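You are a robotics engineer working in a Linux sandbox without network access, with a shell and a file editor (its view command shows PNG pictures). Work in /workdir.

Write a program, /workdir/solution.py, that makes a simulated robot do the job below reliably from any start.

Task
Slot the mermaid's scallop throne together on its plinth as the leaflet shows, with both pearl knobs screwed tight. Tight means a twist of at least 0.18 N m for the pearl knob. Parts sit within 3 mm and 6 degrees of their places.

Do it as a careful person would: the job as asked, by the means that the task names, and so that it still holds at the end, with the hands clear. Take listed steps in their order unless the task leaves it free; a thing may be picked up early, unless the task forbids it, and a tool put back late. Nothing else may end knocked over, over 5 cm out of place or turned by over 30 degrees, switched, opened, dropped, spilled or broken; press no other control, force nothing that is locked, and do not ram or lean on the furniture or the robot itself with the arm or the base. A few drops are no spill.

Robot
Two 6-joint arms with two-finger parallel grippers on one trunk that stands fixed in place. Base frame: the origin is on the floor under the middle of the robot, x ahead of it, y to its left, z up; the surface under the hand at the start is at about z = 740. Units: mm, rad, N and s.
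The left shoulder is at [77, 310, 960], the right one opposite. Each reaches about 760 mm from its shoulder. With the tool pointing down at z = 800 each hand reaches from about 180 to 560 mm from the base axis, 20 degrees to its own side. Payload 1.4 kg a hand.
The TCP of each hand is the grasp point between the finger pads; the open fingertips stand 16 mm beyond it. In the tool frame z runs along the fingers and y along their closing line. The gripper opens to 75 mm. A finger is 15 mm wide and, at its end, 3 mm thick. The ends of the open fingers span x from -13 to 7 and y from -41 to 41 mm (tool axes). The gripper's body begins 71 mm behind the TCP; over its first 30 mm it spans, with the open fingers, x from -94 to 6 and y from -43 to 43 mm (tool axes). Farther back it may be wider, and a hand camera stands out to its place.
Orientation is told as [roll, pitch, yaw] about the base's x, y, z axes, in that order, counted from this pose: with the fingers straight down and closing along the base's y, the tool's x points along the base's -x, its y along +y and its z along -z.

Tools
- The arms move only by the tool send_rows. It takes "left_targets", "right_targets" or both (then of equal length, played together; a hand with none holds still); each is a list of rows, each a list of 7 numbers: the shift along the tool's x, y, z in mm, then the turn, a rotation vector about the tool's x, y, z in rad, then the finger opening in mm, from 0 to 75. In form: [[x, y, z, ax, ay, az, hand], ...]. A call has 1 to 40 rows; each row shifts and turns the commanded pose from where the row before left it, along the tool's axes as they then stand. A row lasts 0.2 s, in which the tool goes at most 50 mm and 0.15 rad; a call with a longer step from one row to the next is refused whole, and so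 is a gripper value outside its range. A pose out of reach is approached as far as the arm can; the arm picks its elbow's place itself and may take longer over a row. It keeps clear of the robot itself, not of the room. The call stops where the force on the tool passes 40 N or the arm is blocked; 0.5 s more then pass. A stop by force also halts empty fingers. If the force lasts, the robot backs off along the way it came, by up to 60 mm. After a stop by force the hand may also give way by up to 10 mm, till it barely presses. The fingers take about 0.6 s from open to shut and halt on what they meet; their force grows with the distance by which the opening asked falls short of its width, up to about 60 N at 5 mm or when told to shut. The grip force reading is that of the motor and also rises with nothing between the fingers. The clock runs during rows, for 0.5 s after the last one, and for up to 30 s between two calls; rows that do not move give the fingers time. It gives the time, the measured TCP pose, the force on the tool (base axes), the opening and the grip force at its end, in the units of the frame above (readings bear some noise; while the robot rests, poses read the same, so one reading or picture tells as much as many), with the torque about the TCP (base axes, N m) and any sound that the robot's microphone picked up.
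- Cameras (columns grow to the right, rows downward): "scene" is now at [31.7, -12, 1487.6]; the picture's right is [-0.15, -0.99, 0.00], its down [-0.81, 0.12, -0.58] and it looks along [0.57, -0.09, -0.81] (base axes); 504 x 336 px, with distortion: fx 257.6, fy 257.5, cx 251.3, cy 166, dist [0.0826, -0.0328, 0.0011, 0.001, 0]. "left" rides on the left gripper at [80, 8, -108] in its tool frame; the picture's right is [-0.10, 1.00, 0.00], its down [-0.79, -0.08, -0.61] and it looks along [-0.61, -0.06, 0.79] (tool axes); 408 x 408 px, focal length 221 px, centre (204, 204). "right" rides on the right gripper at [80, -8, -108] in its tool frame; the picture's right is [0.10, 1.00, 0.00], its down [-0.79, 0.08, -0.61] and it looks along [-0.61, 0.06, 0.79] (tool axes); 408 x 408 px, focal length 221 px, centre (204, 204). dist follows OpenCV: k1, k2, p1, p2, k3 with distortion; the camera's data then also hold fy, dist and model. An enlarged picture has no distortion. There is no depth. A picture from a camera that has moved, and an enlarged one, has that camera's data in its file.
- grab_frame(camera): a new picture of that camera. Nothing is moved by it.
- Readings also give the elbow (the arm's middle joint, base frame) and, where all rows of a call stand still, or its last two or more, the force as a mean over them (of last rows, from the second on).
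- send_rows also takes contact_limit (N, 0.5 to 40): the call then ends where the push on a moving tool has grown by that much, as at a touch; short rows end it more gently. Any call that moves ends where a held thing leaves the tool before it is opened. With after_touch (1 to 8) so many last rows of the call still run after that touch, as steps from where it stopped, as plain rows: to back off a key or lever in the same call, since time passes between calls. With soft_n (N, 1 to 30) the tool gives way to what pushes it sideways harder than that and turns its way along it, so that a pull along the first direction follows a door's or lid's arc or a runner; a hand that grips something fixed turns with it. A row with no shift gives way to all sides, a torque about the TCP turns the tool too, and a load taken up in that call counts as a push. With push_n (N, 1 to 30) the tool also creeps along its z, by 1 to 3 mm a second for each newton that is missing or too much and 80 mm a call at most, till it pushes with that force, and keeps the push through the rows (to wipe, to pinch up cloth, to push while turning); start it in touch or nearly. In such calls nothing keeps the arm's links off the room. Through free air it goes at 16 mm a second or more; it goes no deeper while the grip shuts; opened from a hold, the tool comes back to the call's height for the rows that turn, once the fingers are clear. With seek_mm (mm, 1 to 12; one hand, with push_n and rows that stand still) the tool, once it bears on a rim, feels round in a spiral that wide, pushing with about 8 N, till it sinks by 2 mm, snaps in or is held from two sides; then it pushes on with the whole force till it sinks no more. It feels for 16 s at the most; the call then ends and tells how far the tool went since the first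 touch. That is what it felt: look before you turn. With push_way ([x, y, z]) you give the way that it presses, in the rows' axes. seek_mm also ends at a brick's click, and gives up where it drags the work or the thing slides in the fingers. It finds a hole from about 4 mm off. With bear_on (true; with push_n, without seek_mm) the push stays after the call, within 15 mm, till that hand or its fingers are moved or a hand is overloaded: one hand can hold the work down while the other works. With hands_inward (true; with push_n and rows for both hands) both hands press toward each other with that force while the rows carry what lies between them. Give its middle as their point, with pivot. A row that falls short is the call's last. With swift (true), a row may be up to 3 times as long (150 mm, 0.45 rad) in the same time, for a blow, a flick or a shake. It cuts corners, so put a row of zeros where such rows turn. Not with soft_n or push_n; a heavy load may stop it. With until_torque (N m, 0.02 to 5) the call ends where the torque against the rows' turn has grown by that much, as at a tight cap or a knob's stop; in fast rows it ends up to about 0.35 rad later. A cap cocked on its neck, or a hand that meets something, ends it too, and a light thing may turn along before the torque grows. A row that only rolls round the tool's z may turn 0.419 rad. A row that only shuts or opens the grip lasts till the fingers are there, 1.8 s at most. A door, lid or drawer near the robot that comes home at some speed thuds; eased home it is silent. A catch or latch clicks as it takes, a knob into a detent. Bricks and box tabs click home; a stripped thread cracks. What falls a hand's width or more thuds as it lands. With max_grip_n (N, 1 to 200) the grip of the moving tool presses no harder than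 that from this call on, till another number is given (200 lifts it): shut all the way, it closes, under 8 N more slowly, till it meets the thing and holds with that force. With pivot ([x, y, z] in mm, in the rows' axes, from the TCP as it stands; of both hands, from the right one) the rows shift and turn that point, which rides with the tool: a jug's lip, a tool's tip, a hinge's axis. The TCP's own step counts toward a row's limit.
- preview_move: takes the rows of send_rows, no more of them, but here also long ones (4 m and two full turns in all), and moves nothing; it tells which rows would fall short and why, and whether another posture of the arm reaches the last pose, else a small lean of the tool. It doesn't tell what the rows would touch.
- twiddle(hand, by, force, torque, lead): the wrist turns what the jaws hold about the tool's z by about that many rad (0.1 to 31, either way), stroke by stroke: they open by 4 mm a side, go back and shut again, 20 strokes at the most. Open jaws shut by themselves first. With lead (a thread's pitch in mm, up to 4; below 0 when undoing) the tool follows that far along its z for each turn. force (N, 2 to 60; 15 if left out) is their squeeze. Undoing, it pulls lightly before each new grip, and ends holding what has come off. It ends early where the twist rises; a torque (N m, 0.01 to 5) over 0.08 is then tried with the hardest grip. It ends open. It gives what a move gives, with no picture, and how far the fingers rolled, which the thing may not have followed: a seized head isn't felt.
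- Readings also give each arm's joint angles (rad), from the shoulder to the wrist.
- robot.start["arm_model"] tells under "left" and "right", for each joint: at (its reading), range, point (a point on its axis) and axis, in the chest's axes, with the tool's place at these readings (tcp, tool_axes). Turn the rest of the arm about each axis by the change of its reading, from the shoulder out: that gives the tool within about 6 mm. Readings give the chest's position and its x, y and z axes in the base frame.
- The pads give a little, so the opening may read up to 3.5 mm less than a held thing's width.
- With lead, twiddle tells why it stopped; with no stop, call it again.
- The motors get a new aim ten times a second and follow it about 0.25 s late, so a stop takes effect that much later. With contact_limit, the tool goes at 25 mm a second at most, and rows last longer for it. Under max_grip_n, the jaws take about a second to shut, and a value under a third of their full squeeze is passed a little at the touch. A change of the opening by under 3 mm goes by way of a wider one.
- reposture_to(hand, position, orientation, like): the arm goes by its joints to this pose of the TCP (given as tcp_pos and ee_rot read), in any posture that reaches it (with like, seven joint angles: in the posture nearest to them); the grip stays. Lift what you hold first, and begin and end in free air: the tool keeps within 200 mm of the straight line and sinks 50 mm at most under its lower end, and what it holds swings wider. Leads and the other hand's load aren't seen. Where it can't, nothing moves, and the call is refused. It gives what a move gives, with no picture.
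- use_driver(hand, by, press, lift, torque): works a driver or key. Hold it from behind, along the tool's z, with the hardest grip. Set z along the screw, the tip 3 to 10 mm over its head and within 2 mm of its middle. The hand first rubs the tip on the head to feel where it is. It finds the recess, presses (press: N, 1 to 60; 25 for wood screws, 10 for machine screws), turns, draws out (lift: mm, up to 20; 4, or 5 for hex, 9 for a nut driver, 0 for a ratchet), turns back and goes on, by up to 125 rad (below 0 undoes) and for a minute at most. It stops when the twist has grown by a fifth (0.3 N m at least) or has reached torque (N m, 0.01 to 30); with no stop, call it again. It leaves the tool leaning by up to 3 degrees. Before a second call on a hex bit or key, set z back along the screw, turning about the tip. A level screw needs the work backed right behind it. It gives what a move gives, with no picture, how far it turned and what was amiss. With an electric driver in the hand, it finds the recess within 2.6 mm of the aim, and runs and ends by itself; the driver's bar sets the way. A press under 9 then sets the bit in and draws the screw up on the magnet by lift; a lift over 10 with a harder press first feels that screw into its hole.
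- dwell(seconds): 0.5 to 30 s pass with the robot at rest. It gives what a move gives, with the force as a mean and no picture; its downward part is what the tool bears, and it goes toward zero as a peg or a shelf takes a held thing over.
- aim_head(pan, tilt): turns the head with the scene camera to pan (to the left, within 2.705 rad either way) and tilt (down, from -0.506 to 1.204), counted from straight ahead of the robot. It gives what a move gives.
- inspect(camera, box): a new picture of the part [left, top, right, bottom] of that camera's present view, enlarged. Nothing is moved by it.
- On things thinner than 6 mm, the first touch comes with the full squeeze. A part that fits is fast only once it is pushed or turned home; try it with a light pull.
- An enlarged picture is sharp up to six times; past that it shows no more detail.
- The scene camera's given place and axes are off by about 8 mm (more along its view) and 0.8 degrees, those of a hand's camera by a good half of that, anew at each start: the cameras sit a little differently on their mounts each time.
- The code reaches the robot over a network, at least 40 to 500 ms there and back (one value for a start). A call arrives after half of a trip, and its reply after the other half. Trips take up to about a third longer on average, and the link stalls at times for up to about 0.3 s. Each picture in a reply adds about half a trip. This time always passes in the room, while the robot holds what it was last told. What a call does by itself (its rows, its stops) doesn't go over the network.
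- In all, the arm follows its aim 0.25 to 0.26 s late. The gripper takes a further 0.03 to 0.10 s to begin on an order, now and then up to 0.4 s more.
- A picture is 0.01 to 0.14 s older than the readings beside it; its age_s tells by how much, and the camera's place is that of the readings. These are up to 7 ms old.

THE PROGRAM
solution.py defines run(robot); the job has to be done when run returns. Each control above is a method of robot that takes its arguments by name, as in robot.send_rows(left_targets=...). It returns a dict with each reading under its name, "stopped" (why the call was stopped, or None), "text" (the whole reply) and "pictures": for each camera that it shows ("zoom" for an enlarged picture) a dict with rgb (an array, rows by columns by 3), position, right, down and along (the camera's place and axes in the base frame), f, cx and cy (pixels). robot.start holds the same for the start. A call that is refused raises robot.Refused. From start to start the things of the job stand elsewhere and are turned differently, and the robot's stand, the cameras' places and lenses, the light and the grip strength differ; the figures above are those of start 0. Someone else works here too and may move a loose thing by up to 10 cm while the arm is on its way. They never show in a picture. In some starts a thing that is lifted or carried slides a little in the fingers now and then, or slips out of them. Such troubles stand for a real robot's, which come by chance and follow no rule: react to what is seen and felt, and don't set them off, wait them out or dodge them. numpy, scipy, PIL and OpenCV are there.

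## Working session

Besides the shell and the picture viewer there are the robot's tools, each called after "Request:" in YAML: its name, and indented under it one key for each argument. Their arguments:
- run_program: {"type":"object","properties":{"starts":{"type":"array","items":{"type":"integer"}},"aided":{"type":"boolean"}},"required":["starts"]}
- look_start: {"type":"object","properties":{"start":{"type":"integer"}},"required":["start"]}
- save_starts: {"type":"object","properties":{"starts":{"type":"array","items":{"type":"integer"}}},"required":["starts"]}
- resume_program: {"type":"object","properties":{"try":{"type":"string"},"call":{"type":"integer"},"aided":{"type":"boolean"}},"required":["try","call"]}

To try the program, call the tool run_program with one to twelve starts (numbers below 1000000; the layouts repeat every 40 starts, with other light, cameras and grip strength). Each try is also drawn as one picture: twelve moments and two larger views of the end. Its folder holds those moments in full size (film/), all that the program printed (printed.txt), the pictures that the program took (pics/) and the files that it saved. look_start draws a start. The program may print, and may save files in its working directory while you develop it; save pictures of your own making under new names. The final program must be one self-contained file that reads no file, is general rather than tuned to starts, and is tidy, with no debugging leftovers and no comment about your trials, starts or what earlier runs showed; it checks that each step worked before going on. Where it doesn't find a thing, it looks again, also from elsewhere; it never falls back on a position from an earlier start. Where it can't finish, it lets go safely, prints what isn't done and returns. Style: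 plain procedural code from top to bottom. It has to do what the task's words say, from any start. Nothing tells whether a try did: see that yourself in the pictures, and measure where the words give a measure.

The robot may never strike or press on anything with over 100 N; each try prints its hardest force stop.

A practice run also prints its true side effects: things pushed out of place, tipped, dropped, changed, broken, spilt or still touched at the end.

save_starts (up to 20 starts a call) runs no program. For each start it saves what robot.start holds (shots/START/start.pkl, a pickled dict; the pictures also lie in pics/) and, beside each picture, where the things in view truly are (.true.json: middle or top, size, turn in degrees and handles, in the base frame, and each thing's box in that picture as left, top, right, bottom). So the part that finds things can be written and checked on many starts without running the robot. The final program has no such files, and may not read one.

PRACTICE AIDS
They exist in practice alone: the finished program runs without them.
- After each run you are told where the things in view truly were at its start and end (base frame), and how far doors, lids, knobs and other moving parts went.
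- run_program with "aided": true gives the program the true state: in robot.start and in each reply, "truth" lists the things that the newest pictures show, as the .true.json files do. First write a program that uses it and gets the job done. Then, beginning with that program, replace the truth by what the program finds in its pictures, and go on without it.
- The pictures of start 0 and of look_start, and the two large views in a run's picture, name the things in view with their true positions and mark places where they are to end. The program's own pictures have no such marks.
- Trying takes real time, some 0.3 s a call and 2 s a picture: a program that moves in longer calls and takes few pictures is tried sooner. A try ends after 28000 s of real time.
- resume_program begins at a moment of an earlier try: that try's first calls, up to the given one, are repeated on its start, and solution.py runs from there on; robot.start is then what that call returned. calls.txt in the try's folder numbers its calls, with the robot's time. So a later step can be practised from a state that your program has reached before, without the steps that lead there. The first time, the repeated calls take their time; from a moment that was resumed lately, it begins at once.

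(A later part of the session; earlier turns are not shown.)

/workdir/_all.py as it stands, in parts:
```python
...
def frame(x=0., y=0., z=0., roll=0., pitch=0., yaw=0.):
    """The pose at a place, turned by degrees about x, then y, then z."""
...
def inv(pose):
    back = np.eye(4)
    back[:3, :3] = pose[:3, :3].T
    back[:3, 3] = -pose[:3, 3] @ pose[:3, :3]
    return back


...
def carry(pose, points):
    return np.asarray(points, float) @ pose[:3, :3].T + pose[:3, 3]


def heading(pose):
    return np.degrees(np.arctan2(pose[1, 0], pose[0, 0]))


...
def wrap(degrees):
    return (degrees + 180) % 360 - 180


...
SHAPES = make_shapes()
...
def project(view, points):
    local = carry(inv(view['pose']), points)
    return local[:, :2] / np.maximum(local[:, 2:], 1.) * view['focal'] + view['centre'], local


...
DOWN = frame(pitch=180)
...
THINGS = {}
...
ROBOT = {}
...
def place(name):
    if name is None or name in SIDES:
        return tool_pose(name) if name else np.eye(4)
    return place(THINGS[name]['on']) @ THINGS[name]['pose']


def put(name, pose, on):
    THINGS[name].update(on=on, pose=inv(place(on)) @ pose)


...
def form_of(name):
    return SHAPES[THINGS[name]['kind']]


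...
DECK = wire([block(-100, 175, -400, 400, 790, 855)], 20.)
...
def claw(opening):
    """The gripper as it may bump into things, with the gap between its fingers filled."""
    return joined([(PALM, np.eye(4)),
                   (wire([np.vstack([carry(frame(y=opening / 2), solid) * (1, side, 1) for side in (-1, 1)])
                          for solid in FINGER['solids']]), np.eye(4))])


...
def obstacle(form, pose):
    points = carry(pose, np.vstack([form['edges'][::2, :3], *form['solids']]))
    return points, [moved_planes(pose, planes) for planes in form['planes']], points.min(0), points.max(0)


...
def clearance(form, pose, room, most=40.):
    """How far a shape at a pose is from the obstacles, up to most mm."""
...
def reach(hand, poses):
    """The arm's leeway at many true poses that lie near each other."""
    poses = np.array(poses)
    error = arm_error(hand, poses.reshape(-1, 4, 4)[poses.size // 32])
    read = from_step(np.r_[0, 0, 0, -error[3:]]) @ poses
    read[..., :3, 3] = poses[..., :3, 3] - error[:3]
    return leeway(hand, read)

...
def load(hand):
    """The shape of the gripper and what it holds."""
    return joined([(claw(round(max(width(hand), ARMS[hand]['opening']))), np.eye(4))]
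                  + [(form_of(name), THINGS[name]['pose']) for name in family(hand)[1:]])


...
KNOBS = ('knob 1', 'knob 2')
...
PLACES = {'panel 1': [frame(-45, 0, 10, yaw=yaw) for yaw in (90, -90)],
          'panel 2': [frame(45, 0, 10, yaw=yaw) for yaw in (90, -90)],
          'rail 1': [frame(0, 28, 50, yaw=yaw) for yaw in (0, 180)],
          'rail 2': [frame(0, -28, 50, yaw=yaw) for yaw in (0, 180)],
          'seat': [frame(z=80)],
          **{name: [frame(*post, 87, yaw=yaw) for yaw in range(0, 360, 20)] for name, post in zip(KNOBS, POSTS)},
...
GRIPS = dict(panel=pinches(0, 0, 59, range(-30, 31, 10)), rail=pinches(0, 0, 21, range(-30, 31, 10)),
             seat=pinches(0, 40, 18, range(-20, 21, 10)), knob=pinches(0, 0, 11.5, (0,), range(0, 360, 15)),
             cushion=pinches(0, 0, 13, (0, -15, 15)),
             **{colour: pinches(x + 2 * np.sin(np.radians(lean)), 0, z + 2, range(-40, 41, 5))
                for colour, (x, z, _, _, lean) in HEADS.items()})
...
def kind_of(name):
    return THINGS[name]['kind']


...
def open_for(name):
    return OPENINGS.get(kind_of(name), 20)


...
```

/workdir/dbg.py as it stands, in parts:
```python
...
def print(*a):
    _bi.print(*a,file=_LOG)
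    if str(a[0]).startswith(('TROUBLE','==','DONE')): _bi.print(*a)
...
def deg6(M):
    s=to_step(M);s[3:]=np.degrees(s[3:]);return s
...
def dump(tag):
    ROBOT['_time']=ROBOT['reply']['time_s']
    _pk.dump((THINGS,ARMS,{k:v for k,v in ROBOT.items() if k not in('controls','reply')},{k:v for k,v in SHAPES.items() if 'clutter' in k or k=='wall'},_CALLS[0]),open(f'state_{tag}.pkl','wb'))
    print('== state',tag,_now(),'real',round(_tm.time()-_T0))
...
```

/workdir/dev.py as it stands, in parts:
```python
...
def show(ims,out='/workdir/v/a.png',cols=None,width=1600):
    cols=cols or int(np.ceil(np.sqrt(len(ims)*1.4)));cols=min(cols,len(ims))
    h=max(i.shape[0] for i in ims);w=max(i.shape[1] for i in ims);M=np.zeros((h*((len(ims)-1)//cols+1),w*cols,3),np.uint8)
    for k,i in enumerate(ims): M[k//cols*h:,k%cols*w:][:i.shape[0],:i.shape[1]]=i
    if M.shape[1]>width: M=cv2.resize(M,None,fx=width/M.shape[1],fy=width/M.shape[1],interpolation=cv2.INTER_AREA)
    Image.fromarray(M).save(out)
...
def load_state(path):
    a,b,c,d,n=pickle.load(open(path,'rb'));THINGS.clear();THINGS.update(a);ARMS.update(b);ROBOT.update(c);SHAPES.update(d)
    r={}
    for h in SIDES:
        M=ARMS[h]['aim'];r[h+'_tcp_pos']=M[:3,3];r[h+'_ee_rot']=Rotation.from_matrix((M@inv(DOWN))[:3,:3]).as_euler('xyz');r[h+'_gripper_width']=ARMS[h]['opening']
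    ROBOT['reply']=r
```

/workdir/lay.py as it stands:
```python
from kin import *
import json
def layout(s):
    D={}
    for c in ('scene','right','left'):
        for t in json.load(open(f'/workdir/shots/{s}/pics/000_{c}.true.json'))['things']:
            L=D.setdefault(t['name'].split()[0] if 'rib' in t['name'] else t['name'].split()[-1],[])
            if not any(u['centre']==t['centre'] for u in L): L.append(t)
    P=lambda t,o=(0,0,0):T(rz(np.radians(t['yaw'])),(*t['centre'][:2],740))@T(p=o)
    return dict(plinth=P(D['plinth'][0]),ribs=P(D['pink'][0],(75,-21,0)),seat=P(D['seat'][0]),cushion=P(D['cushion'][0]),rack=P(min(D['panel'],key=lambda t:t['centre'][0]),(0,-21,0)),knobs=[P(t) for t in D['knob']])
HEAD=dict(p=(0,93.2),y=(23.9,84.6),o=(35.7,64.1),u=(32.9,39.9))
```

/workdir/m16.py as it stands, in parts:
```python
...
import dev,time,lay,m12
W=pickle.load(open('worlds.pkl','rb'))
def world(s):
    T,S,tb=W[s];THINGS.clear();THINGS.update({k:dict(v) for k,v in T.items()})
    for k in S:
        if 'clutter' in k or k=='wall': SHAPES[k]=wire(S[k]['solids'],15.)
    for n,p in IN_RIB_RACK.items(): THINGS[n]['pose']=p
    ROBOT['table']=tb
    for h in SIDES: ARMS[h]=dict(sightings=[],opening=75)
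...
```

Request:
run_program:
  starts: [10,11,12,13,14,15,16,17,18,19]

```text
start 10: the program ran to its end; ended at 33 s after 13 calls; force stops 0; side effects: none; picture: runs/029_start10/film.png
truly, at the start (base frame, mm): throne plinth middle [396.0, -95.0, 789.0], turned -89.0 degrees; teal side panel middle [451.0, -421.0, 783.0], turned -109.0 degrees; blue cross rail middle [371.0, -394.0, 763.0], turned -109.0 degrees; teal side panel middle [490.0, -435.0, 783.0], turned -109.0 degrees; blue cross rail middle [411.0, -408.0, 763.0], turned -109.0 degrees; throne seat middle [358.0, -261.0, 751.0], turned 1.0 degrees; pink shell rib middle [474.0, 290.0, 808.0], turned -99.0 degrees; yellow shell rib middle [497.0, 167.0, 803.0], turned -99.0 degrees; yellow shell rib middle [373.0, 187.0, 803.0], turned -99.0 degrees; orange shell rib middle [429.0, 275.0, 792.0], turned -99.0 degrees; purple shell rib middle [455.0, 173.0, 780.0], turned -99.0 degrees; purple shell rib middle [388.0, 285.0, 780.0], turned -99.0 degrees; red velvet cushion middle [486.0, 53.0, 749.0], turned -7.0 degrees; pearl knob middle [251.0, 0.0, 752.0], turned -21.0 degrees; pearl knob middle [305.0, 75.0, 752.0], turned -144.0 degrees; panel rack middle [431.0, -414.0, 748.0], turned -109.0 degrees
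truly, at the end (base frame, mm): throne plinth middle [396.0, -95.0, 789.0], turned -89.0 degrees; teal side panel middle [451.0, -421.0, 783.0], turned -109.0 degrees; blue cross rail middle [371.0, -394.0, 763.0], turned -109.0 degrees; teal side panel middle [490.0, -435.0, 783.0], turned -109.0 degrees; blue cross rail middle [411.0, -408.0, 763.0], turned -109.0 degrees; throne seat middle [358.0, -261.0, 751.0], turned 1.0 degrees; pink shell rib middle [474.0, 290.0, 808.0], turned -99.0 degrees; yellow shell rib middle [497.0, 167.0, 803.0], turned -99.0 degrees; yellow shell rib middle [373.0, 187.0, 803.0], turned -99.0 degrees; orange shell rib middle [429.0, 275.0, 792.0], turned -99.0 degrees; orange shell rib middle [512.0, 262.0, 792.0], turned -99.0 degrees; purple shell rib middle [455.0, 173.0, 780.0], turned -99.0 degrees; purple shell rib middle [388.0, 285.0, 780.0], turned -99.0 degrees; red velvet cushion middle [486.0, 53.0, 749.0], turned -7.0 degrees; pearl knob middle [251.0, 0.0, 752.0], turned -21.0 degrees; pearl knob middle [305.0, 75.0, 752.0], turned -144.0 degrees
== state setup [33s #13] real 64

start 11: the program ran to its end; ended at 30 s after 13 calls; force stops 0; side effects: none; picture: runs/029_start11/film.png
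truly, at the start (base frame, mm): throne plinth middle [474.0, -89.0, 789.0], turned -99.0 degrees; teal side panel middle [452.0, -418.0, 783.0], turned -101.0 degrees; blue cross rail middle [369.0, -402.0, 763.0], turned -101.0 degrees; teal side panel middle [493.0, -426.0, 783.0], turned -101.0 degrees; blue cross rail middle [411.0, -410.0, 763.0], turned -101.0 degrees; throne seat middle [435.0, -265.0, 751.0], turned -9.0 degrees; pink shell rib middle [545.0, 290.0, 808.0], turned -99.0 degrees; yellow shell rib middle [568.0, 167.0, 803.0], turned -99.0 degrees; yellow shell rib middle [443.0, 187.0, 803.0], turned -99.0 degrees; orange shell rib middle [500.0, 275.0, 792.0], turned -99.0 degrees; orange shell rib middle [583.0, 262.0, 792.0], turned -99.0 degrees; purple shell rib middle [526.0, 173.0, 780.0], turned -99.0 degrees; purple shell rib middle [459.0, 285.0, 780.0], turned -99.0 degrees; red velvet cushion middle [571.0, 54.0, 749.0], turned 2.0 degrees; pearl knob middle [318.0, -166.0, 752.0], turned -7.0 degrees; pearl knob middle [347.0, 50.0, 752.0], turned -5.0 degrees
truly, at the end (base frame, mm): throne plinth middle [474.0, -89.0, 789.0], turned -99.0 degrees; teal side panel middle [452.0, -418.0, 783.0], turned -101.0 degrees; blue cross rail middle [369.0, -402.0, 763.0], turned -101.0 degrees; teal side panel middle [493.0, -426.0, 783.0], turned -101.0 degrees; blue cross rail middle [411.0, -410.0, 763.0], turned -101.0 degrees; throne seat middle [435.0, -265.0, 751.0], turned -9.0 degrees; pink shell rib middle [545.0, 290.0, 808.0], turned -99.0 degrees; yellow shell rib middle [568.0, 167.0, 803.0], turned -99.0 degrees; yellow shell rib middle [443.0, 187.0, 803.0], turned -99.0 degrees; orange shell rib middle [500.0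, 275.0, 792.0], turned -99.0 degrees; orange shell rib middle [583.0, 262.0, 792.0], turned -99.0 degrees; purple shell rib middle [526.0, 173.0, 780.0], turned -99.0 degrees; purple shell rib middle [459.0, 285.0, 780.0], turned -99.0 degrees; red velvet cushion middle [571.0, 54.0, 749.0], turned 2.0 degrees; pearl knob middle [318.0, -166.0, 752.0], turned -7.0 degrees; pearl knob middle [347.0, 50.0, 752.0], turned -5.0 degrees
== state setup [30s #13] real 53

start 12: the program ran to its end; ended at 31 s after 13 calls; force stops 0; side effects: none; picture: runs/029_start12/film.png
truly, at the start (base frame, mm): throne plinth middle [467.0, -82.0, 789.0], turned -102.0 degrees; teal side panel middle [501.0, -406.0, 783.0], turned -99.0 degrees; blue cross rail middle [418.0, -393.0, 763.0], turned -99.0 degrees; teal side panel middle [543.0, -412.0, 783.0], turned -99.0 degrees; blue cross rail middle [460.0, -400.0, 763.0], turned -99.0 degrees; throne seat middle [411.0, -229.0, 751.0], turned -11.0 degrees; pink shell rib middle [545.0, 290.0, 808.0], turned -99.0 degrees; yellow shell rib middle [568.0, 167.0, 803.0], turned -99.0 degrees; yellow shell rib middle [443.0, 187.0, 803.0], turned -99.0 degrees; orange shell rib middle [500.0, 275.0, 792.0], turned -99.0 degrees; orange shell rib middle [583.0, 262.0, 792.0], turned -99.0 degrees; purple shell rib middle [526.0, 173.0, 780.0], turned -99.0 degrees; purple shell rib middle [459.0, 285.0, 780.0], turned -99.0 degrees; red velvet cushion middle [565.0, 60.0, 749.0], turned -30.0 degrees; pearl knob middle [314.0, 43.0, 752.0], turned -96.0 degrees; pearl knob middle [304.0, -31.0, 752.0], turned 139.0 degrees
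truly, at the end (base frame, mm): throne plinth middle [467.0, -82.0, 789.0], turned -102.0 degrees; teal side panel middle [501.0, -406.0, 783.0], turned -99.0 degrees; blue cross rail middle [418.0, -393.0, 763.0], turned -99.0 degrees; teal side panel middle [543.0, -412.0, 783.0], turned -99.0 degrees; blue cross rail middle [460.0, -400.0, 763.0], turned -99.0 degrees; throne seat middle [411.0, -229.0, 751.0], turned -11.0 degrees; pink shell rib middle [545.0, 290.0, 808.0], turned -99.0 degrees; yellow shell rib middle [568.0, 167.0, 803.0], turned -99.0 degrees; yellow shell rib middle [443.0, 187.0, 803.0], turned -99.0 degrees; orange shell rib middle [500.0, 275.0, 792.0], turned -99.0 degrees; orange shell rib middle [583.0, 262.0, 792.0], turned -99.0 degrees; purple shell rib middle [526.0, 173.0, 780.0], turned -99.0 degrees; purple shell rib middle [459.0, 285.0, 780.0], turned -99.0 degrees; red velvet cushion middle [565.0, 60.0, 749.0], turned -30.0 degrees; pearl knob middle [314.0, 43.0, 752.0], turned -96.0 degrees; pearl knob middle [304.0, -31.0, 752.0], turned 139.0 degrees
== state setup [31s #13] real 57

start 13: the program ran to its end; ended at 32 s after 13 calls; force stops 0; side effects: none; picture: runs/029_start13/film.png
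truly, at the start (base frame, mm): throne plinth middle [460.0, -87.0, 789.0], turned -103.0 degrees; teal side panel middle [520.0, -436.0, 783.0], turned -91.0 degrees; blue cross rail middle [436.0, -435.0, 763.0], turned -91.0 degrees; teal side panel middle [562.0, -437.0, 783.0], turned -91.0 degrees; blue cross rail middle [478.0, -435.0, 763.0], turned -91.0 degrees; throne seat middle [429.0, -249.0, 751.0], turned -23.0 degrees; pink shell rib middle [545.0, 290.0, 808.0], turned -99.0 degrees; yellow shell rib middle [568.0, 167.0, 803.0], turned -99.0 degrees; yellow shell rib middle [443.0, 187.0, 803.0], turned -99.0 degrees; orange shell rib middle [500.0, 275.0, 792.0], turned -99.0 degrees; orange shell rib middle [583.0, 262.0, 792.0], turned -99.0 degrees; purple shell rib middle [526.0, 173.0, 780.0], turned -99.0 degrees; purple shell rib middle [459.0, 285.0, 780.0], turned -99.0 degrees; red velvet cushion middle [327.0, 24.0, 749.0], turned 68.0 degrees; pearl knob middle [411.0, 79.0, 752.0], turned -133.0 degrees; pearl knob middle [339.0, 148.0, 752.0], turned 155.0 degrees
truly, at the end (base frame, mm): throne plinth middle [460.0, -87.0, 789.0], turned -103.0 degrees; teal side panel middle [520.0, -436.0, 783.0], turned -91.0 degrees; blue cross rail middle [436.0, -435.0, 763.0], turned -91.0 degrees; teal side panel middle [562.0, -437.0, 783.0], turned -91.0 degrees; blue cross rail middle [478.0, -435.0, 763.0], turned -91.0 degrees; throne seat middle [429.0, -249.0, 751.0], turned -23.0 degrees; pink shell rib middle [545.0, 290.0, 808.0], turned -99.0 degrees; yellow shell rib middle [568.0, 167.0, 803.0], turned -99.0 degrees; yellow shell rib middle [443.0, 187.0, 803.0], turned -99.0 degrees; orange shell rib middle [500.0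, 275.0, 792.0], turned -99.0 degrees; orange shell rib middle [583.0, 262.0, 792.0], turned -99.0 degrees; purple shell rib middle [526.0, 173.0, 780.0], turned -99.0 degrees; purple shell rib middle [459.0, 285.0, 780.0], turned -99.0 degrees; red velvet cushion middle [327.0, 24.0, 749.0], turned 68.0 degrees; pearl knob middle [411.0, 79.0, 752.0], turned -133.0 degrees; pearl knob middle [339.0, 148.0, 752.0], turned 155.0 degrees
== state setup [32s #13] real 58

start 14: the program ran to its end; ended at 34 s after 13 calls; force stops 0; side effects: none; picture: runs/029_start14/film.png
truly, at the start (base frame, mm): throne plinth middle [512.0, -143.0, 789.0], turned -101.0 degrees; teal side panel middle [429.0, -452.0, 783.0], turned -108.0 degrees; blue cross rail middle [349.0, -426.0, 763.0], turned -108.0 degrees; teal side panel middle [469.0, -465.0, 783.0], turned -108.0 degrees; blue cross rail middle [389.0, -439.0, 763.0], turned -108.0 degrees; throne seat middle [471.0, -300.0, 751.0], turned -9.0 degrees; pink shell rib middle [580.0, 255.0, 808.0], turned -99.0 degrees; yellow shell rib middle [603.0, 131.0, 803.0], turned -99.0 degrees; yellow shell rib middle [479.0, 151.0, 803.0], turned -99.0 degrees; orange shell rib middle [535.0, 240.0, 792.0], turned -99.0 degrees; orange shell rib middle [618.0, 227.0, 792.0], turned -99.0 degrees; purple shell rib middle [562.0, 138.0, 780.0], turned -99.0 degrees; purple shell rib middle [494.0, 250.0, 780.0], turned -99.0 degrees; red velvet cushion middle [621.0, 22.0, 749.0], turned -19.0 degrees; pearl knob middle [426.0, 72.0, 752.0], turned -110.0 degrees; pearl knob middle [362.0, -27.0, 752.0], turned -31.0 degrees
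truly, at the end (base frame, mm): throne plinth middle [512.0, -143.0, 789.0], turned -101.0 degrees; teal side panel middle [429.0, -452.0, 783.0], turned -108.0 degrees; blue cross rail middle [349.0, -426.0, 763.0], turned -108.0 degrees; teal side panel middle [469.0, -465.0, 783.0], turned -108.0 degrees; blue cross rail middle [389.0, -439.0, 763.0], turned -108.0 degrees; throne seat middle [471.0, -300.0, 751.0], turned -9.0 degrees; pink shell rib middle [580.0, 255.0, 808.0], turned -99.0 degrees; yellow shell rib middle [603.0, 131.0, 803.0], turned -99.0 degrees; yellow shell rib middle [479.0, 151.0, 803.0], turned -99.0 degrees; orange shell rib middle [535.0, 240.0, 792.0], turned -99.0 degrees; orange shell rib middle [618.0, 227.0, 792.0], turned -99.0 degrees; purple shell rib middle [562.0, 138.0, 780.0], turned -99.0 degrees; purple shell rib middle [494.0, 250.0, 780.0], turned -99.0 degrees; red velvet cushion middle [621.0, 22.0, 749.0], turned -19.0 degrees; pearl knob middle [426.0, 72.0, 752.0], turned -110.0 degrees; pearl knob middle [362.0, -27.0, 752.0], turned -31.0 degrees
== state setup [34s #13] real 57

start 15: the program ran to its end; ended at 33 s after 13 calls; force stops 0; side effects: none; picture: runs/029_start15/film.png
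truly, at the start (base frame, mm): throne plinth middle [480.0, -132.0, 789.0], turned -101.0 degrees; teal side panel middle [476.0, -451.0, 783.0], turned -105.0 degrees; blue cross rail middle [394.0, -430.0, 763.0], turned -105.0 degrees; teal side panel middle [516.0, -462.0, 783.0], turned -105.0 degrees; blue cross rail middle [435.0, -440.0, 763.0], turned -105.0 degrees; throne seat middle [474.0, -294.0, 751.0], turned -4.0 degrees; pink shell rib middle [590.0, 247.0, 808.0], turned -103.0 degrees; yellow shell rib middle [603.0, 123.0, 803.0], turned -103.0 degrees; yellow shell rib middle [481.0, 152.0, 803.0], turned -103.0 degrees; orange shell rib middle [544.0, 236.0, 792.0], turned -103.0 degrees; orange shell rib middle [626.0, 216.0, 792.0], turned -103.0 degrees; purple shell rib middle [562.0, 132.0, 780.0], turned -103.0 degrees; purple shell rib middle [504.0, 249.0, 780.0], turned -103.0 degrees; red velvet cushion middle [592.0, 18.0, 749.0], turned -7.0 degrees; pearl knob middle [381.0, -18.0, 752.0], turned 11.0 degrees; pearl knob middle [447.0, 46.0, 752.0], turned -155.0 degrees
truly, at the end (base frame, mm): throne plinth middle [480.0, -132.0, 789.0], turned -101.0 degrees; teal side panel middle [476.0, -451.0, 783.0], turned -105.0 degrees; blue cross rail middle [394.0, -430.0, 763.0], turned -105.0 degrees; teal side panel middle [516.0, -462.0, 783.0], turned -105.0 degrees; blue cross rail middle [435.0, -440.0, 763.0], turned -105.0 degrees; throne seat middle [474.0, -294.0, 751.0], turned -4.0 degrees; pink shell rib middle [590.0, 247.0, 808.0], turned -103.0 degrees; yellow shell rib middle [603.0, 123.0, 803.0], turned -103.0 degrees; yellow shell rib middle [481.0, 152.0, 803.0], turned -103.0 degrees; orange shell rib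 middle [544.0, 236.0, 792.0], turned -103.0 degrees; orange shell rib middle [626.0, 216.0, 792.0], turned -103.0 degrees; purple shell rib middle [562.0, 132.0, 780.0], turned -103.0 degrees; purple shell rib middle [504.0, 249.0, 780.0], turned -103.0 degrees; red velvet cushion middle [592.0, 18.0, 749.0], turned -7.0 degrees; pearl knob middle [381.0, -18.0, 752.0], turned 11.0 degrees; pearl knob middle [447.0, 46.0, 752.0], turned -155.0 degrees
== state setup [32s #13] real 62

start 16: the program ran to its end; ended at 33 s after 13 calls; force stops 0; side effects: none; picture: runs/029_start16/film.png
truly, at the start (base frame, mm): throne plinth middle [388.0, -87.0, 789.0], turned -101.0 degrees; teal side panel middle [334.0, -391.0, 783.0], turned -95.0 degrees; blue cross rail middle [251.0, -383.0, 763.0], turned -95.0 degrees; teal side panel middle [376.0, -395.0, 783.0], turned -95.0 degrees; blue cross rail middle [293.0, -387.0, 763.0], turned -95.0 degrees; throne seat middle [333.0, -238.0, 751.0], turned -18.0 degrees; pink shell rib middle [474.0, 290.0, 808.0], turned -99.0 degrees; yellow shell rib middle [497.0, 167.0, 803.0], turned -99.0 degrees; yellow shell rib middle [373.0, 187.0, 803.0], turned -99.0 degrees; orange shell rib middle [429.0, 275.0, 792.0], turned -99.0 degrees; orange shell rib middle [512.0, 262.0, 792.0], turned -99.0 degrees; purple shell rib middle [455.0, 173.0, 780.0], turned -99.0 degrees; purple shell rib middle [388.0, 285.0, 780.0], turned -99.0 degrees; red velvet cushion middle [448.0, 70.0, 749.0], turned -38.0 degrees; pearl knob middle [298.0, 122.0, 752.0], turned 5.0 degrees; pearl knob middle [276.0, 41.0, 752.0], turned 150.0 degrees
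truly, at the end (base frame, mm): throne plinth middle [388.0, -87.0, 789.0], turned -101.0 degrees; teal side panel middle [334.0, -391.0, 783.0], turned -95.0 degrees; blue cross rail middle [251.0, -383.0, 763.0], turned -95.0 degrees; teal side panel middle [376.0, -395.0, 783.0], turned -95.0 degrees; blue cross rail middle [293.0, -387.0, 763.0], turned -95.0 degrees; throne seat middle [333.0, -238.0, 751.0], turned -18.0 degrees; pink shell rib middle [474.0, 290.0, 808.0], turned -99.0 degrees; yellow shell rib middle [497.0, 167.0, 803.0], turned -99.0 degrees; yellow shell rib middle [373.0, 187.0, 803.0], turned -99.0 degrees; orange shell rib middle [429.0, 275.0, 792.0], turned -99.0 degrees; orange shell rib middle [512.0, 262.0, 792.0], turned -99.0 degrees; purple shell rib middle [455.0, 173.0, 780.0], turned -99.0 degrees; purple shell rib middle [388.0, 285.0, 780.0], turned -99.0 degrees; red velvet cushion middle [448.0, 70.0, 749.0], turned -38.0 degrees; pearl knob middle [298.0, 122.0, 752.0], turned 5.0 degrees; pearl knob middle [276.0, 41.0, 752.0], turned 150.0 degrees
== state setup [33s #13] real 53

start 17: the program ran to its end; ended at 32 s after 13 calls; force stops 0; side effects: none; picture: runs/029_start17/film.png
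truly, at the start (base frame, mm): throne plinth middle [367.0, -53.0, 789.0], turned -99.0 degrees; teal side panel middle [391.0, -393.0, 783.0], turned -114.0 degrees; blue cross rail middle [314.0, -359.0, 763.0], turned -114.0 degrees; teal side panel middle [430.0, -410.0, 783.0], turned -114.0 degrees; blue cross rail middle [353.0, -376.0, 763.0], turned -114.0 degrees; throne seat middle [279.0, -213.0, 751.0], turned -3.0 degrees; pink shell rib middle [439.0, 325.0, 808.0], turned -99.0 degrees; yellow shell rib middle [462.0, 202.0, 803.0], turned -99.0 degrees; yellow shell rib middle [337.0, 222.0, 803.0], turned -99.0 degrees; orange shell rib middle [394.0, 311.0, 792.0], turned -99.0 degrees; orange shell rib middle [477.0, 298.0, 792.0], turned -99.0 degrees; purple shell rib middle [420.0, 209.0, 780.0], turned -99.0 degrees; purple shell rib middle [353.0, 321.0, 780.0], turned -99.0 degrees; red velvet cushion middle [451.0, 89.0, 749.0], turned -7.0 degrees; pearl knob middle [236.0, 56.0, 752.0], turned 37.0 degrees; pearl knob middle [193.0, -111.0, 752.0], turned -22.0 degrees
truly, at the end (base frame, mm): throne plinth middle [367.0, -53.0, 789.0], turned -99.0 degrees; teal side panel middle [391.0, -393.0, 783.0], turned -114.0 degrees; blue cross rail middle [314.0, -359.0, 763.0], turned -114.0 degrees; teal side panel middle [430.0, -410.0, 783.0], turned -114.0 degrees; blue cross rail middle [353.0, -376.0, 763.0], turned -114.0 degrees; throne seat middle [279.0, -213.0, 751.0], turned -3.0 degrees; pink shell rib middle [439.0, 325.0, 808.0], turned -99.0 degrees; yellow shell rib middle [462.0, 202.0, 803.0], turned -99.0 degrees; yellow shell rib middle [337.0, 222.0, 803.0], turned -99.0 degrees; orange shell rib middle [394.0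, 311.0, 792.0], turned -99.0 degrees; orange shell rib middle [477.0, 298.0, 792.0], turned -99.0 degrees; purple shell rib middle [420.0, 209.0, 780.0], turned -99.0 degrees; purple shell rib middle [353.0, 321.0, 780.0], turned -99.0 degrees; red velvet cushion middle [451.0, 89.0, 749.0], turned -7.0 degrees; pearl knob middle [236.0, 56.0, 752.0], turned 37.0 degrees; pearl knob middle [193.0, -111.0, 752.0], turned -22.0 degrees
== state setup [32s #13] real 63

start 18: the program ran to its end; ended at 31 s after 13 calls; force stops 0; side effects: none; picture: runs/029_start18/film.png
truly, at the start (base frame, mm): throne plinth middle [432.0, -196.0, 789.0], turned -95.0 degrees; teal side panel middle [445.0, -528.0, 783.0], turned -106.0 degrees; blue cross rail middle [364.0, -506.0, 763.0], turned -106.0 degrees; teal side panel middle [485.0, -540.0, 783.0], turned -106.0 degrees; blue cross rail middle [405.0, -517.0, 763.0], turned -106.0 degrees; throne seat middle [369.0, -348.0, 751.0], turned -6.0 degrees; pink shell rib middle [509.0, 184.0, 808.0], turned -99.0 degrees; yellow shell rib middle [532.0, 61.0, 803.0], turned -99.0 degrees; yellow shell rib middle [408.0, 80.0, 803.0], turned -99.0 degrees; orange shell rib middle [464.0, 169.0, 792.0], turned -99.0 degrees; orange shell rib middle [547.0, 156.0, 792.0], turned -99.0 degrees; purple shell rib middle [491.0, 67.0, 780.0], turned -99.0 degrees; purple shell rib middle [423.0, 179.0, 780.0], turned -99.0 degrees; red velvet cushion middle [521.0, -53.0, 749.0], turned -7.0 degrees; pearl knob middle [307.0, -34.0, 752.0], turned 76.0 degrees; pearl knob middle [262.0, -262.0, 752.0], turned 15.0 degrees
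truly, at the end (base frame, mm): throne plinth middle [432.0, -196.0, 789.0], turned -95.0 degrees; teal side panel middle [445.0, -528.0, 783.0], turned -106.0 degrees; blue cross rail middle [364.0, -506.0, 763.0], turned -106.0 degrees; teal side panel middle [485.0, -540.0, 783.0], turned -106.0 degrees; blue cross rail middle [405.0, -517.0, 763.0], turned -106.0 degrees; throne seat middle [369.0, -348.0, 751.0], turned -6.0 degrees; pink shell rib middle [509.0, 184.0, 808.0], turned -99.0 degrees; yellow shell rib middle [532.0, 61.0, 803.0], turned -99.0 degrees; yellow shell rib middle [408.0, 80.0, 803.0], turned -99.0 degrees; orange shell rib middle [464.0, 169.0, 792.0], turned -99.0 degrees; orange shell rib middle [547.0, 156.0, 792.0], turned -99.0 degrees; purple shell rib middle [491.0, 67.0, 780.0], turned -99.0 degrees; purple shell rib middle [423.0, 179.0, 780.0], turned -99.0 degrees; red velvet cushion middle [521.0, -53.0, 749.0], turned -7.0 degrees; pearl knob middle [307.0, -34.0, 752.0], turned 76.0 degrees; pearl knob middle [262.0, -262.0, 752.0], turned 15.0 degrees
== state setup [31s #13] real 57

start 19: the program ran to its end; ended at 34 s after 13 calls; force stops 0; side effects: none; picture: runs/029_start19/film.png
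truly, at the start (base frame, mm): throne plinth middle [502.0, -134.0, 789.0], turned -113.0 degrees; teal side panel middle [493.0, -452.0, 783.0], turned -97.0 degrees; blue cross rail middle [410.0, -442.0, 763.0], turned -97.0 degrees; teal side panel middle [535.0, -457.0, 783.0], turned -97.0 degrees; blue cross rail middle [451.0, -447.0, 763.0], turned -97.0 degrees; throne seat middle [464.0, -299.0, 751.0], turned -24.0 degrees; pink shell rib middle [580.0, 255.0, 808.0], turned -99.0 degrees; yellow shell rib middle [603.0, 131.0, 803.0], turned -99.0 degrees; yellow shell rib middle [479.0, 151.0, 803.0], turned -99.0 degrees; orange shell rib middle [535.0, 240.0, 792.0], turned -99.0 degrees; orange shell rib middle [618.0, 227.0, 792.0], turned -99.0 degrees; purple shell rib middle [562.0, 138.0, 780.0], turned -99.0 degrees; purple shell rib middle [494.0, 250.0, 780.0], turned -99.0 degrees; red velvet cushion middle [592.0, 18.0, 749.0], turned -7.0 degrees; pearl knob middle [386.0, 17.0, 752.0], turned 124.0 degrees; pearl knob middle [380.0, 93.0, 752.0], turned 44.0 degrees
truly, at the end (base frame, mm): throne plinth middle [502.0, -134.0, 789.0], turned -113.0 degrees; teal side panel middle [493.0, -452.0, 783.0], turned -97.0 degrees; blue cross rail middle [410.0, -442.0, 763.0], turned -97.0 degrees; teal side panel middle [535.0, -457.0, 783.0], turned -97.0 degrees; blue cross rail middle [451.0, -447.0, 763.0], turned -97.0 degrees; throne seat middle [464.0, -299.0, 751.0], turned -24.0 degrees; pink shell rib middle [580.0, 255.0, 808.0], turned -99.0 degrees; yellow shell rib middle [603.0, 131.0, 803.0], turned -99.0 degrees; yellow shell rib middle [479.0, 151.0, 803.0], turned -99.0 degrees; orange shell rib middle [535.0,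 240.0, 792.0], turned -99.0 degrees; orange shell rib middle [618.0, 227.0, 792.0], turned -99.0 degrees; purple shell rib middle [562.0, 138.0, 780.0], turned -99.0 degrees; purple shell rib middle [494.0, 250.0, 780.0], turned -99.0 degrees; red velvet cushion middle [592.0, 18.0, 749.0], turned -7.0 degrees; pearl knob middle [386.0, 17.0, 752.0], turned 124.0 degrees; pearl knob middle [380.0, 93.0, 752.0], turned 44.0 degrees
== state setup [34s #13] real 63
```

```bash
cd /workdir; cat > m20.py <<'E'
from dev import *
import lay
W=pickle.load(open('worlds.pkl','rb'));ims=[]
for s in range(10,20):
    d=f'runs/029_start{s}';load_state(d+'/state_setup.pkl');v=pickle.load(open(d+'/chart.pkl','rb'));L=lay.layout(s)
    off=(place('plinth')-L['plinth'])[:2,3]
    print(s,off,'K',[min((((place(k)-t)[:2,3]-off) for t in L['knobs']),key=np.linalg.norm) for k in KNOBS if k in THINGS],'C',(place('cushion')-L['cushion'])[:2,3]-off,'S',(place('seat')-L['seat'])[:2,3]-off,round(wrap(heading(place('seat'))-heading(L['seat']))),len([n for n in THINGS if 'clutter' in n]))
    W[s]=({k:dict(t) for k,t in THINGS.items()},{k:SHAPES[k] for k in THINGS if 'clutter' in k or k=='wall'},ROBOT['table'])
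    im=(v['image']*1.2).clip(0,255).astype(np.uint8)
    for n in THINGS:
        if 'clutter' in n:
            P=form_of(n)['solids'][0];u=project(v,carry(place(n),P[P[:,2]==0]))[0];cv2.polylines(im,[u.astype(np.int32)],True,(255,0,0) if P[:,2].max()>100 else (0,0,255),2)
    cv2.putText(im,str(s),(5,30),0,1,(255,255,0),2);ims.append(im)
pickle.dump(W,open('worlds.pkl','wb'))
show(ims[:9],cols=3,width=1800)
E
python3 m20.py | head -20; (python3 m17.py 10 11 12 13 14 > p1.txt 2>&1 & python3 m17.py 15 16 17 18 19 > p2.txt 2>&1; wait); cat p1.txt p2.txt | cut -c1-200 | head -120
```

```text
10 [-2.76  0.88] K [array([2.86, 2.49]), array([2.6 , 2.81])] C [ 0.87 -0.23] S [-0.35  0.09] -1 5
11 [-2.96 -4.62] K [array([2.69, 0.24]), array([2.29, 1.37])] C [0.08 0.43] S [ 2.3  -0.91] 0 5
12 [ 2.16 -0.44] K [array([1.88, 2.95]), array([2.12, 2.8 ])] C [ 1.28 -1.35] S [-1.3  -0.29] -1 5
13 [21.43  6.85] K [array([ 0.78, -0.22]), array([-0.44,  2.22])] C [-1.63 -1.47] S [ 0.5  -0.54] 0 5
14 [ -2.26 -13.58] K [array([3.65, 3.31]), array([1.95, 1.86])] C [ 1.1  -1.35] S [-2.19  0.03] 0 7
15 [ -1.94 -17.71] K [array([0.58, 2.  ]), array([-0.46,  2.41])] C [-0.27 -0.57] S [-2.01  0.08] 0 6
16 [ 5.72 -0.67] K [array([3.71, 3.41]), array([2.18, 3.28])] C [1.75 0.08] S [-1.9   0.16] -1 5
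17 [0.6  6.27] K [array([1.34, 2.65]), array([3.22, 3.25])] C [ 0.14 -0.93] S [-1.01  0.03] 0 4
18 [ 6.28 -1.5 ] K [array([ 3.89, -3.12]), array([-0.52, -2.32])] C [-1.78  0.76] S [ 2.86 -1.07] 1 5
19 [-5.79 -5.24] K [array([3.16, 3.05]), array([4.9 , 3.16])] C [ 1.94 -1.34] S [-1.69 -0.43] -1 5
10 29.587439865585655 [314.   0.] -59.99999999999999 [0. 0.] 0
   take left knob 1 0 -> [260. 180.] 0
   take left knob 2 0 -> [280. 280.] 30
   drag rib rack (37, 'left', 0)
   drag plinth (36, 'right', 0)
   dragged
   home (np.float64(0.0), np.float64(0.0)) (np.float64(36.17744562349677), 'left')
   panel 2,NONE cushion,11,l,15 15
11 15.012582730941316 [386. -12.] -40.0 [-60.   0.] 0
   take right knob 2 0 -> [ 260. -240.] 90
   drag rib rack (36, 'left', 0)
   drag plinth (36, 'right', 0)
   dragged
   take right cushion 35 -> [ 520. -140.] -176
   home (np.float64(0.0), np.float64(0.0)) (np.float64(35.761219485912044), 'left')
   cushion,12,r,15 13
12 11.722041088603952 [398.  24.] -70.0 [-45.  45.] 12
   take right knob 1 0 -> [ 280. -120.] -30
   take right knob 2 0 -> [ 260. -320.] -30
   drag rib rack (36, 'left', 0)
   drag plinth (36, 'right', 0)
   dragged
   take left cushion 25 -> [ 460. -120.] -57
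   home (np.float64(24.000000000000014), np.float64(9.999999999999996)) (np.float64(33.43045775727246), 'left')
    11
13 -12.514539831182175 [398. -24.] -80.0 [-60. -15.] 0
   take right knob 1 25 -> [ 280. -280.] 30
   take right knob 2 25 -> [ 300. -200.] 30
   take right cushion 0 -> [ 340. -380.] -112
   drag rib rack (36, 'left', 0)
   drag plinth (34, 'right', 15)
   dragged
   home (np.float64(25.298221281347033), np.float64(0.0)) (np.float64(35.78988325482091), 'left')
   panel 2,NONE purple 1,8,l,40 orange 1,5,l,35 yellow 2,18,l,20 11
14 1.7518463654051226 [398. -36.] -40.0 [-105.   30.] 0
   take right knob 1 25 -> [ 300. -240.] 30
   take right knob 2 0 -> [ 280. -360.] -30
   drag rib rack (36, 'left', 0)
   drag plinth (36, 'right', 0)
   dragged
   take right cushion 45 -> [ 540. -180.] 13
   home (np.float64(28.844410203711906), np.float64(14.999999999999998)) (np.float64(35.72232740636151), 'left')
    15
15 2.244257719351711 [374. -60.] -80.0 [-120.   15.] 0
   take right knob 1 15 -> [ 300. -280.] 30
   take right knob 2 0 -> [ 300. -380.] -90
   drag rib rack (36, 'left', 0)
   drag plinth (36, 'right', 0)
   dragged
   take right cushion 35 -> [ 480. -200.] -6
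   home (np.float64(22.62741699796948), np.float64(20.000000000000004)) (np.float64(35.71425286881458), 'left')
   orange 1,13,l,40 15
16 25.293473833479503 [302.  24.] -59.99999999999999 [0. 0.] 0
   take left knob 1 0 -> [280. 220.] 0
   take left knob 2 0 -> [300. 320.] 30
   drag rib rack (37, 'left', 0)
   drag plinth (36, 'right', 0)
   dragged
   home (np.float64(0.0), np.float64(0.0)) (np.float64(36.115814539381695), 'left')
   cushion,15,l,0 18
17 33.23290716640945 [290.  12.] -100.0 [0. 0.] 0
   take left knob 1 15 -> [240. 200.] 60
   take left knob 2 0 -> [240. 300.] 0
   drag rib rack (37, 'left', 0)
   drag plinth (37, 'left', 0)
   dragged
   take left cushion 15 -> [280. 380.] 84
   home (np.float64(0.0), np.float64(0.0)) (np.float64(36.320812502707746), 'left')
   panel 2,NONE seat,NONE 16
18 17.0643619261004 [ 326. -132.] -90.0 [-45.  15.] -24
   take right knob 1 0 -> [ 240. -460.] 30
   take right knob 2 0 -> [300.  20.] 30
   drag rib rack (36, 'left', 0)
   drag plinth (36, 'right', 0)
   dragged
   take right cushion 15 -> [ 480. -180.] -5
   home (np.float64(0.0), np.float64(4.999999999999999)) (np.float64(35.87946098304408), 'left')
   panel 2,NONE yellow 1,0,l,40 cushion,15,r,0 19
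19 -2.0643327339580697 [398. -12.] -80.0 [-90.  45.] 0
   take right knob 1 0 -> [ 300. -240.] 0
   take right knob 2 15 -> [ 280. -340.] 0
   drag rib rack (36, 'left', 0)
   drag plinth (36, 'right', 0)
   dragged
   take right cushion 35 -> [ 540. -180.] -6
   home (np.float64(28.84441020371202), np.float64(20.000000000000007)) (np.float64(22.071488220443314), 'left')
   seat,15,r,10 purple 1,11,l,35 orange 1,9,l,35 pink 1,17,l,40 8
```

View /workdir/v/a.png

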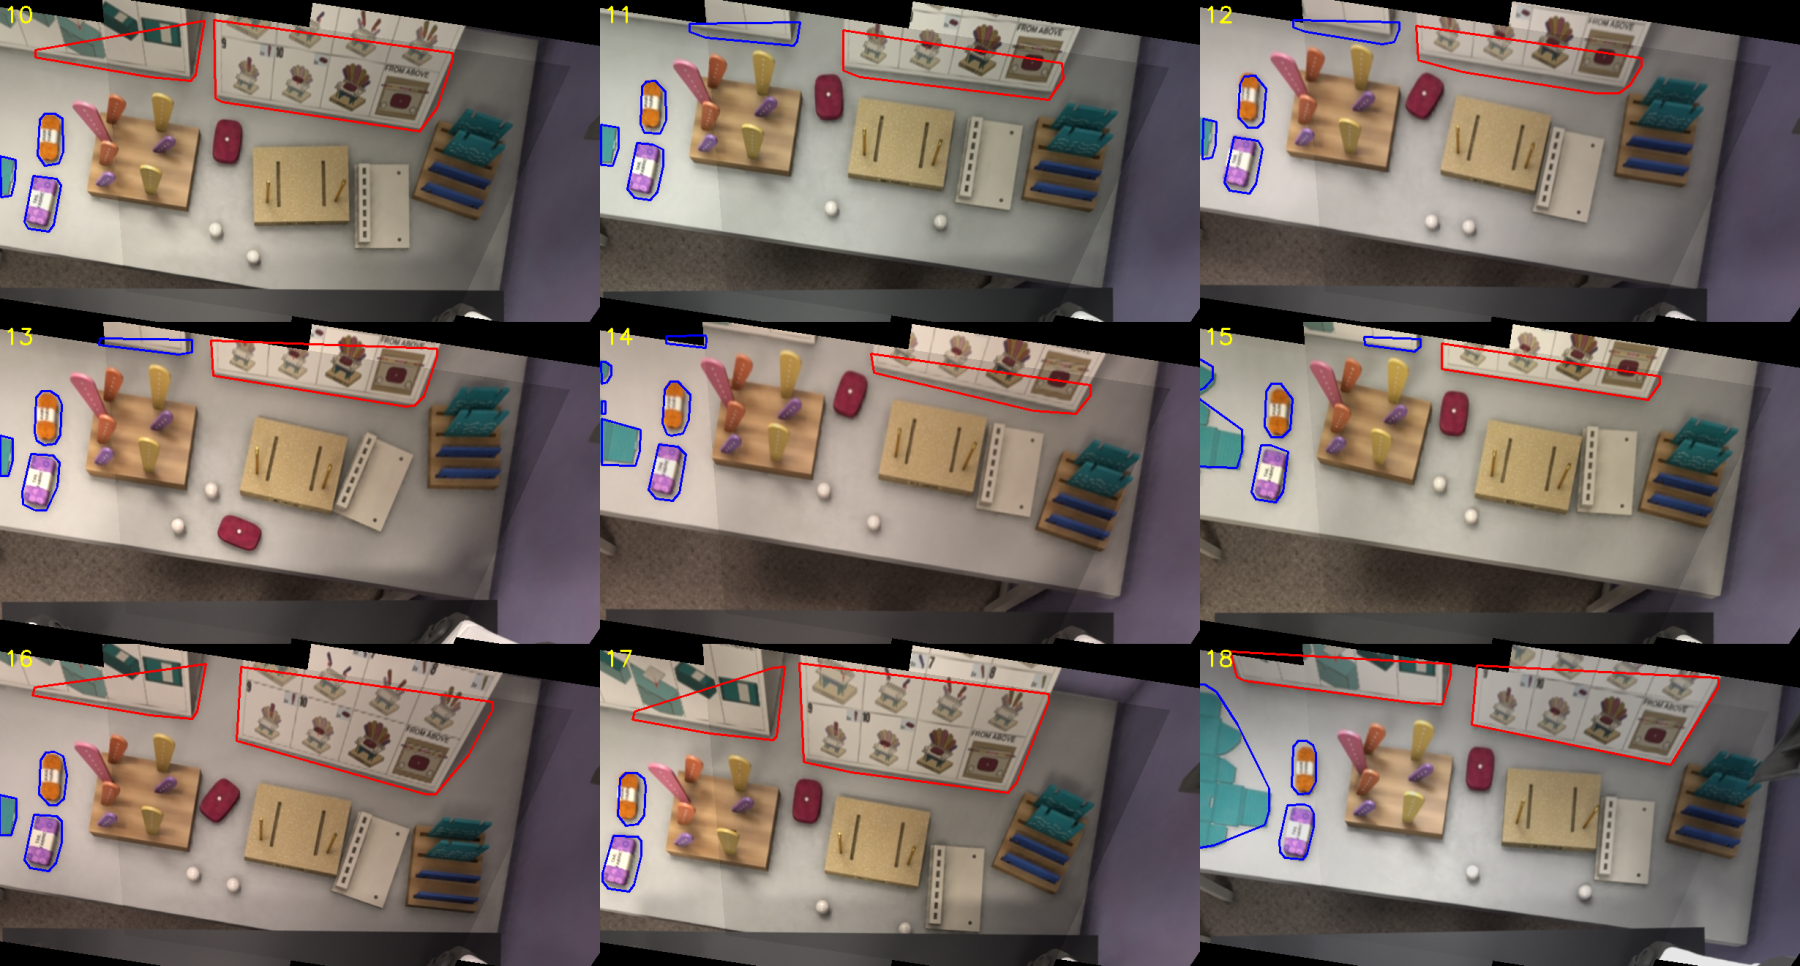

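```bash
cd /workdir; cat > m21.py <<'E'
from m16 import *
import sys
def why(form,pose,skip):
    r=[(round(clearance(form,pose,[obstacle(form_of(n),place(n))],30)),n) for n in THINGS if n not in skip]+[(round(clearance(form,pose,[obstacle(DECK,np.eye(4))],30)),'deck')]
    return [x for x in sorted(r)[:2] if x[0]<7]
for s,n,P in ((10,'panel 2',frame(314,0,740,yaw=-60)),(13,'panel 2',frame(398,-24,740,yaw=-80)),(17,'panel 2',frame(290,12,740,yaw=-100)),(18,'panel 2',frame(326,-132,740,yaw=-90)),(17,'seat',frame(290,12,740,yaw=-100))):
    world(s);put('plinth',P,None)
    if n=='panel 2': put('panel 1',P@PLACES['panel 1'][0],'plinth')
    print(s,n,place(n)[:3,3],heading(place(n)))
    for g in GRIPS[kind_of(n)]:
        r=reach('right',[frame(z=20)@place(n)@g])[0]
        if r>-25: print('  ',np.round(deg6(g@inv(DOWN))[3:]),int(r),[int(reach('right',[frame(z=30)@P@G@g])[0]) for G in PLACES[n]],why((claw if n!='seat' else gripper)(open_for(n)),place(n)@g,[n]),why(claw(13),P@PLACES[n][0]@g,[n]),why(claw(13),P@PLACES[n][-1]@g,[n]))
E
python3 m21.py | head -70
```

```text
10 panel 2 [ 486.01 -434.38  748.  ] -109.08528574125647
   [  0. -30.   0.] 37 [104, -103] [(-42, 'clutter 4')] [] []
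   [ 47.  -0. 174.] 45 [-103, 104] [(-37, 'wall')] [] []
   [  0. -20.   0.] 47 [118, -100] [(-40, 'clutter 4')] [] []
   [ 31.  -0. 177.] 54 [-100, 118] [(-23, 'wall')] [] []
   [  0. -10.   0.] 55 [89, -96] [(-36, 'clutter 4')] [] [(4, 'plinth')]
   [ 16.  -0. 179.] 56 [-96, 89] [(-4, 'wall'), (-1, 'clutter 4')] [(4, 'plinth')] []
   [0. 0. 0.] 56 [60, -93] [(-14, 'clutter 4')] [] [(2, 'plinth')]
   [  0.   0. 180.] 55 [-93, 60] [(-14, 'clutter 4')] [(2, 'plinth')] []
   [ 0. 10.  0.] 55 [30, -91] [(-10, 'wall'), (5, 'clutter 4')] [] [(-1, 'plinth')]
   [-16.   0. 179.] 53 [-91, 30] [(-32, 'clutter 4')] [(-1, 'plinth')] []
   [ 0. 20.  0.] 52 [-3, -89] [(-49, 'wall')] [] [(-2, 'plinth')]
   [-31.   0. 177.] 47 [-89, -3] [(-53, 'clutter 4')] [(-2, 'plinth')] []
   [ 0. 30.  0.] 47 [-51, -89] [(-83, 'wall')] [] [(-4, 'plinth')]
   [-47.   0. 174.] 40 [-89, -51] [(-61, 'clutter 4')] [(-4, 'plinth')] []
13 panel 2 [ 585.46 -430.    748.  ] -90.61012259512188
   [  0. -30.   0.] -2 [126, -86] [(-11, 'clutter 3')] [] []
   [  0. -20.   0.] -9 [108, -80] [(-3, 'clutter 3')] [] []
   [  0. -10.   0.] -18 [79, -75] [(-3, 'clutter 3')] [] [(4, 'plinth')]
   [ 16.  -0. 179.] -18 [-75, 79] [(-6, 'wall'), (-1, 'clutter 3')] [(4, 'plinth')] []
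   [  0.   0. 180.] -9 [-71, 48] [(-13, 'clutter 3')] [(2, 'plinth')] []
   [-16.   0. 179.] -2 [-67, 14] [(-26, 'clutter 3')] [(-1, 'plinth')] []
   [-31.   0. 177.] 2 [-65, -35] [(-26, 'clutter 3')] [(-2, 'plinth')] []
   [-47.   0. 174.] 4 [-64, -49] [(-26, 'clutter 3')] [(-4, 'plinth')] []
17 panel 2 [ 427.06 -403.94  748.  ] -114.17209848704071
   [  0. -30.   0.] 20 [106, -24] [(-33, 'clutter 3')] [(-7, 'deck')] []
   [ 47.  -0. 174.] 58 [-24, 106] [(-51, 'wall')] [] [(-7, 'deck')]
   [  0. -20.   0.] 32 [98, -11] [(-28, 'clutter 3')] [] []
   [ 31.  -0. 177.] 67 [-11, 98] [(-36, 'wall')] [] []
   [  0. -10.   0.] 42 [86, 0] [(-23, 'clutter 3')] [] [(4, 'plinth')]
   [ 16.  -0. 179.] 76 [0, 86] [(-18, 'wall')] [(4, 'plinth')] []
   [0. 0. 0.] 52 [73, 9] [(-6, 'clutter 3'), (5, 'wall')] [] [(2, 'plinth')]
   [  0.   0. 180.] 73 [9, 73] [(-3, 'clutter 3'), (5, 'wall')] [(2, 'plinth')] []
   [ 0. 10.  0.] 61 [58, 19] [(-25, 'wall')] [] [(-1, 'plinth')]
   [-16.   0. 179.] 67 [19, 58] [(-23, 'clutter 3')] [(-1, 'plinth')] []
   [ 0. 20.  0.] 70 [42, 27] [(-63, 'wall')] [] [(-10, 'deck'), (-2, 'plinth')]
   [-31.   0. 177.] 59 [27, 42] [(-43, 'clutter 3')] [(-10, 'deck'), (-2, 'plinth')] []
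   [ 0. 30.  0.] 78 [24, 35] [(-93, 'wall')] [] [(-20, 'deck'), (-4, 'plinth')]
   [-47.   0. 174.] 49 [35, 24] [(-52, 'clutter 3')] [(-20, 'deck'), (-4, 'plinth')] []
18 panel 2 [ 498.8  -541.39  748.  ] -104.85756519434834
   [  0. -30.   0.] 37 [67, -86] [(-21, 'clutter 3')] [(5, 'deck')] []
   [ 47.  -0. 174.] -23 [-86, 67] [(-44, 'wall')] [] [(5, 'deck')]
   [  0. -20.   0.] 30 [86, -79] [(-20, 'clutter 3')] [] []
   [ 31.  -0. 177.] 6 [-79, 86] [(-29, 'wall')] [] []
   [  0. -10.   0.] 20 [102, -72] [(-18, 'clutter 3')] [] [(4, 'plinth')]
   [ 16.  -0. 179.] 20 [-72, 102] [(-10, 'wall')] [(4, 'plinth')] []
   [0. 0. 0.] 9 [80, -66] [(-6, 'clutter 3')] [] [(2, 'plinth')]
   [  0.   0. 180.] 30 [-66, 80] [(-5, 'clutter 3')] [(2, 'plinth')] []
   [ 0. 10.  0.] -7 [58, -59] [(-15, 'wall')] [] [(-1, 'plinth')]
   [-16.   0. 179.] 37 [-59, 58] [(-23, 'clutter 3')] [(-1, 'plinth')] []
   [ 0. 20.  0.] -16 [36, -54] [(-54, 'wall')] [] [(-2, 'plinth')]
   [-31.   0. 177.] 42 [-54, 36] [(-37, 'clutter 3')] [(-2, 'plinth')] []
   [-47.   0. 174.] 44 [-49, 14] [(-42, 'clutter 3')] [(-4, 'plinth')] []
17 seat [ 278.6  -206.69  740.  ] -3.4923511935603253
   [  0. -20.   0.] 60 [-66] [(-27, 'deck')] [] []
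   [  0. -10.   0.] 77 [-59] [(-12, 'deck')] [] []
   [0. 0. 0.] 95 [-54] [] [] []
   [ 0. 10.  0.] 93 [-49] [] [] []
   [ 0. 20.  0.] 72 [-46] [] [] []
   [-31.   0. 177.] -22 [-33] [(-23, 'deck')] [] []
```

```bash
cd /workdir; python3 - <<'E' | head -70
from m16 import *
import json
for s in range(20):
    world(s);L=lay.layout(s);off=(place('plinth')-L['plinth'])[:2,3]
    T=[t for t in json.load(open(f'shots/{s}/pics/000_scene.true.json'))['things'] if 'leaflet' in t['name']]
    for t in T:
        if 'throne' in t['name'] or s<3:
            print(s,{k:v for k,v in t.items() if k not in('box','name')})
            F=frame(*t['centre'][:2],0,yaw=t['yaw'])
            for n in THINGS:
                if 'clutter' in n:
                    P=form_of(n)['solids'][0];Q=carry(inv(F),P[P[:,2]==0]-np.r_[off,0])[:,:2]
                    if P[:,2].max()>100 and abs(Q.mean(0)[0])<120 and s%2==0: print('     ',Q.round().astype(int).tolist())
E
```

```text
(no output)
```

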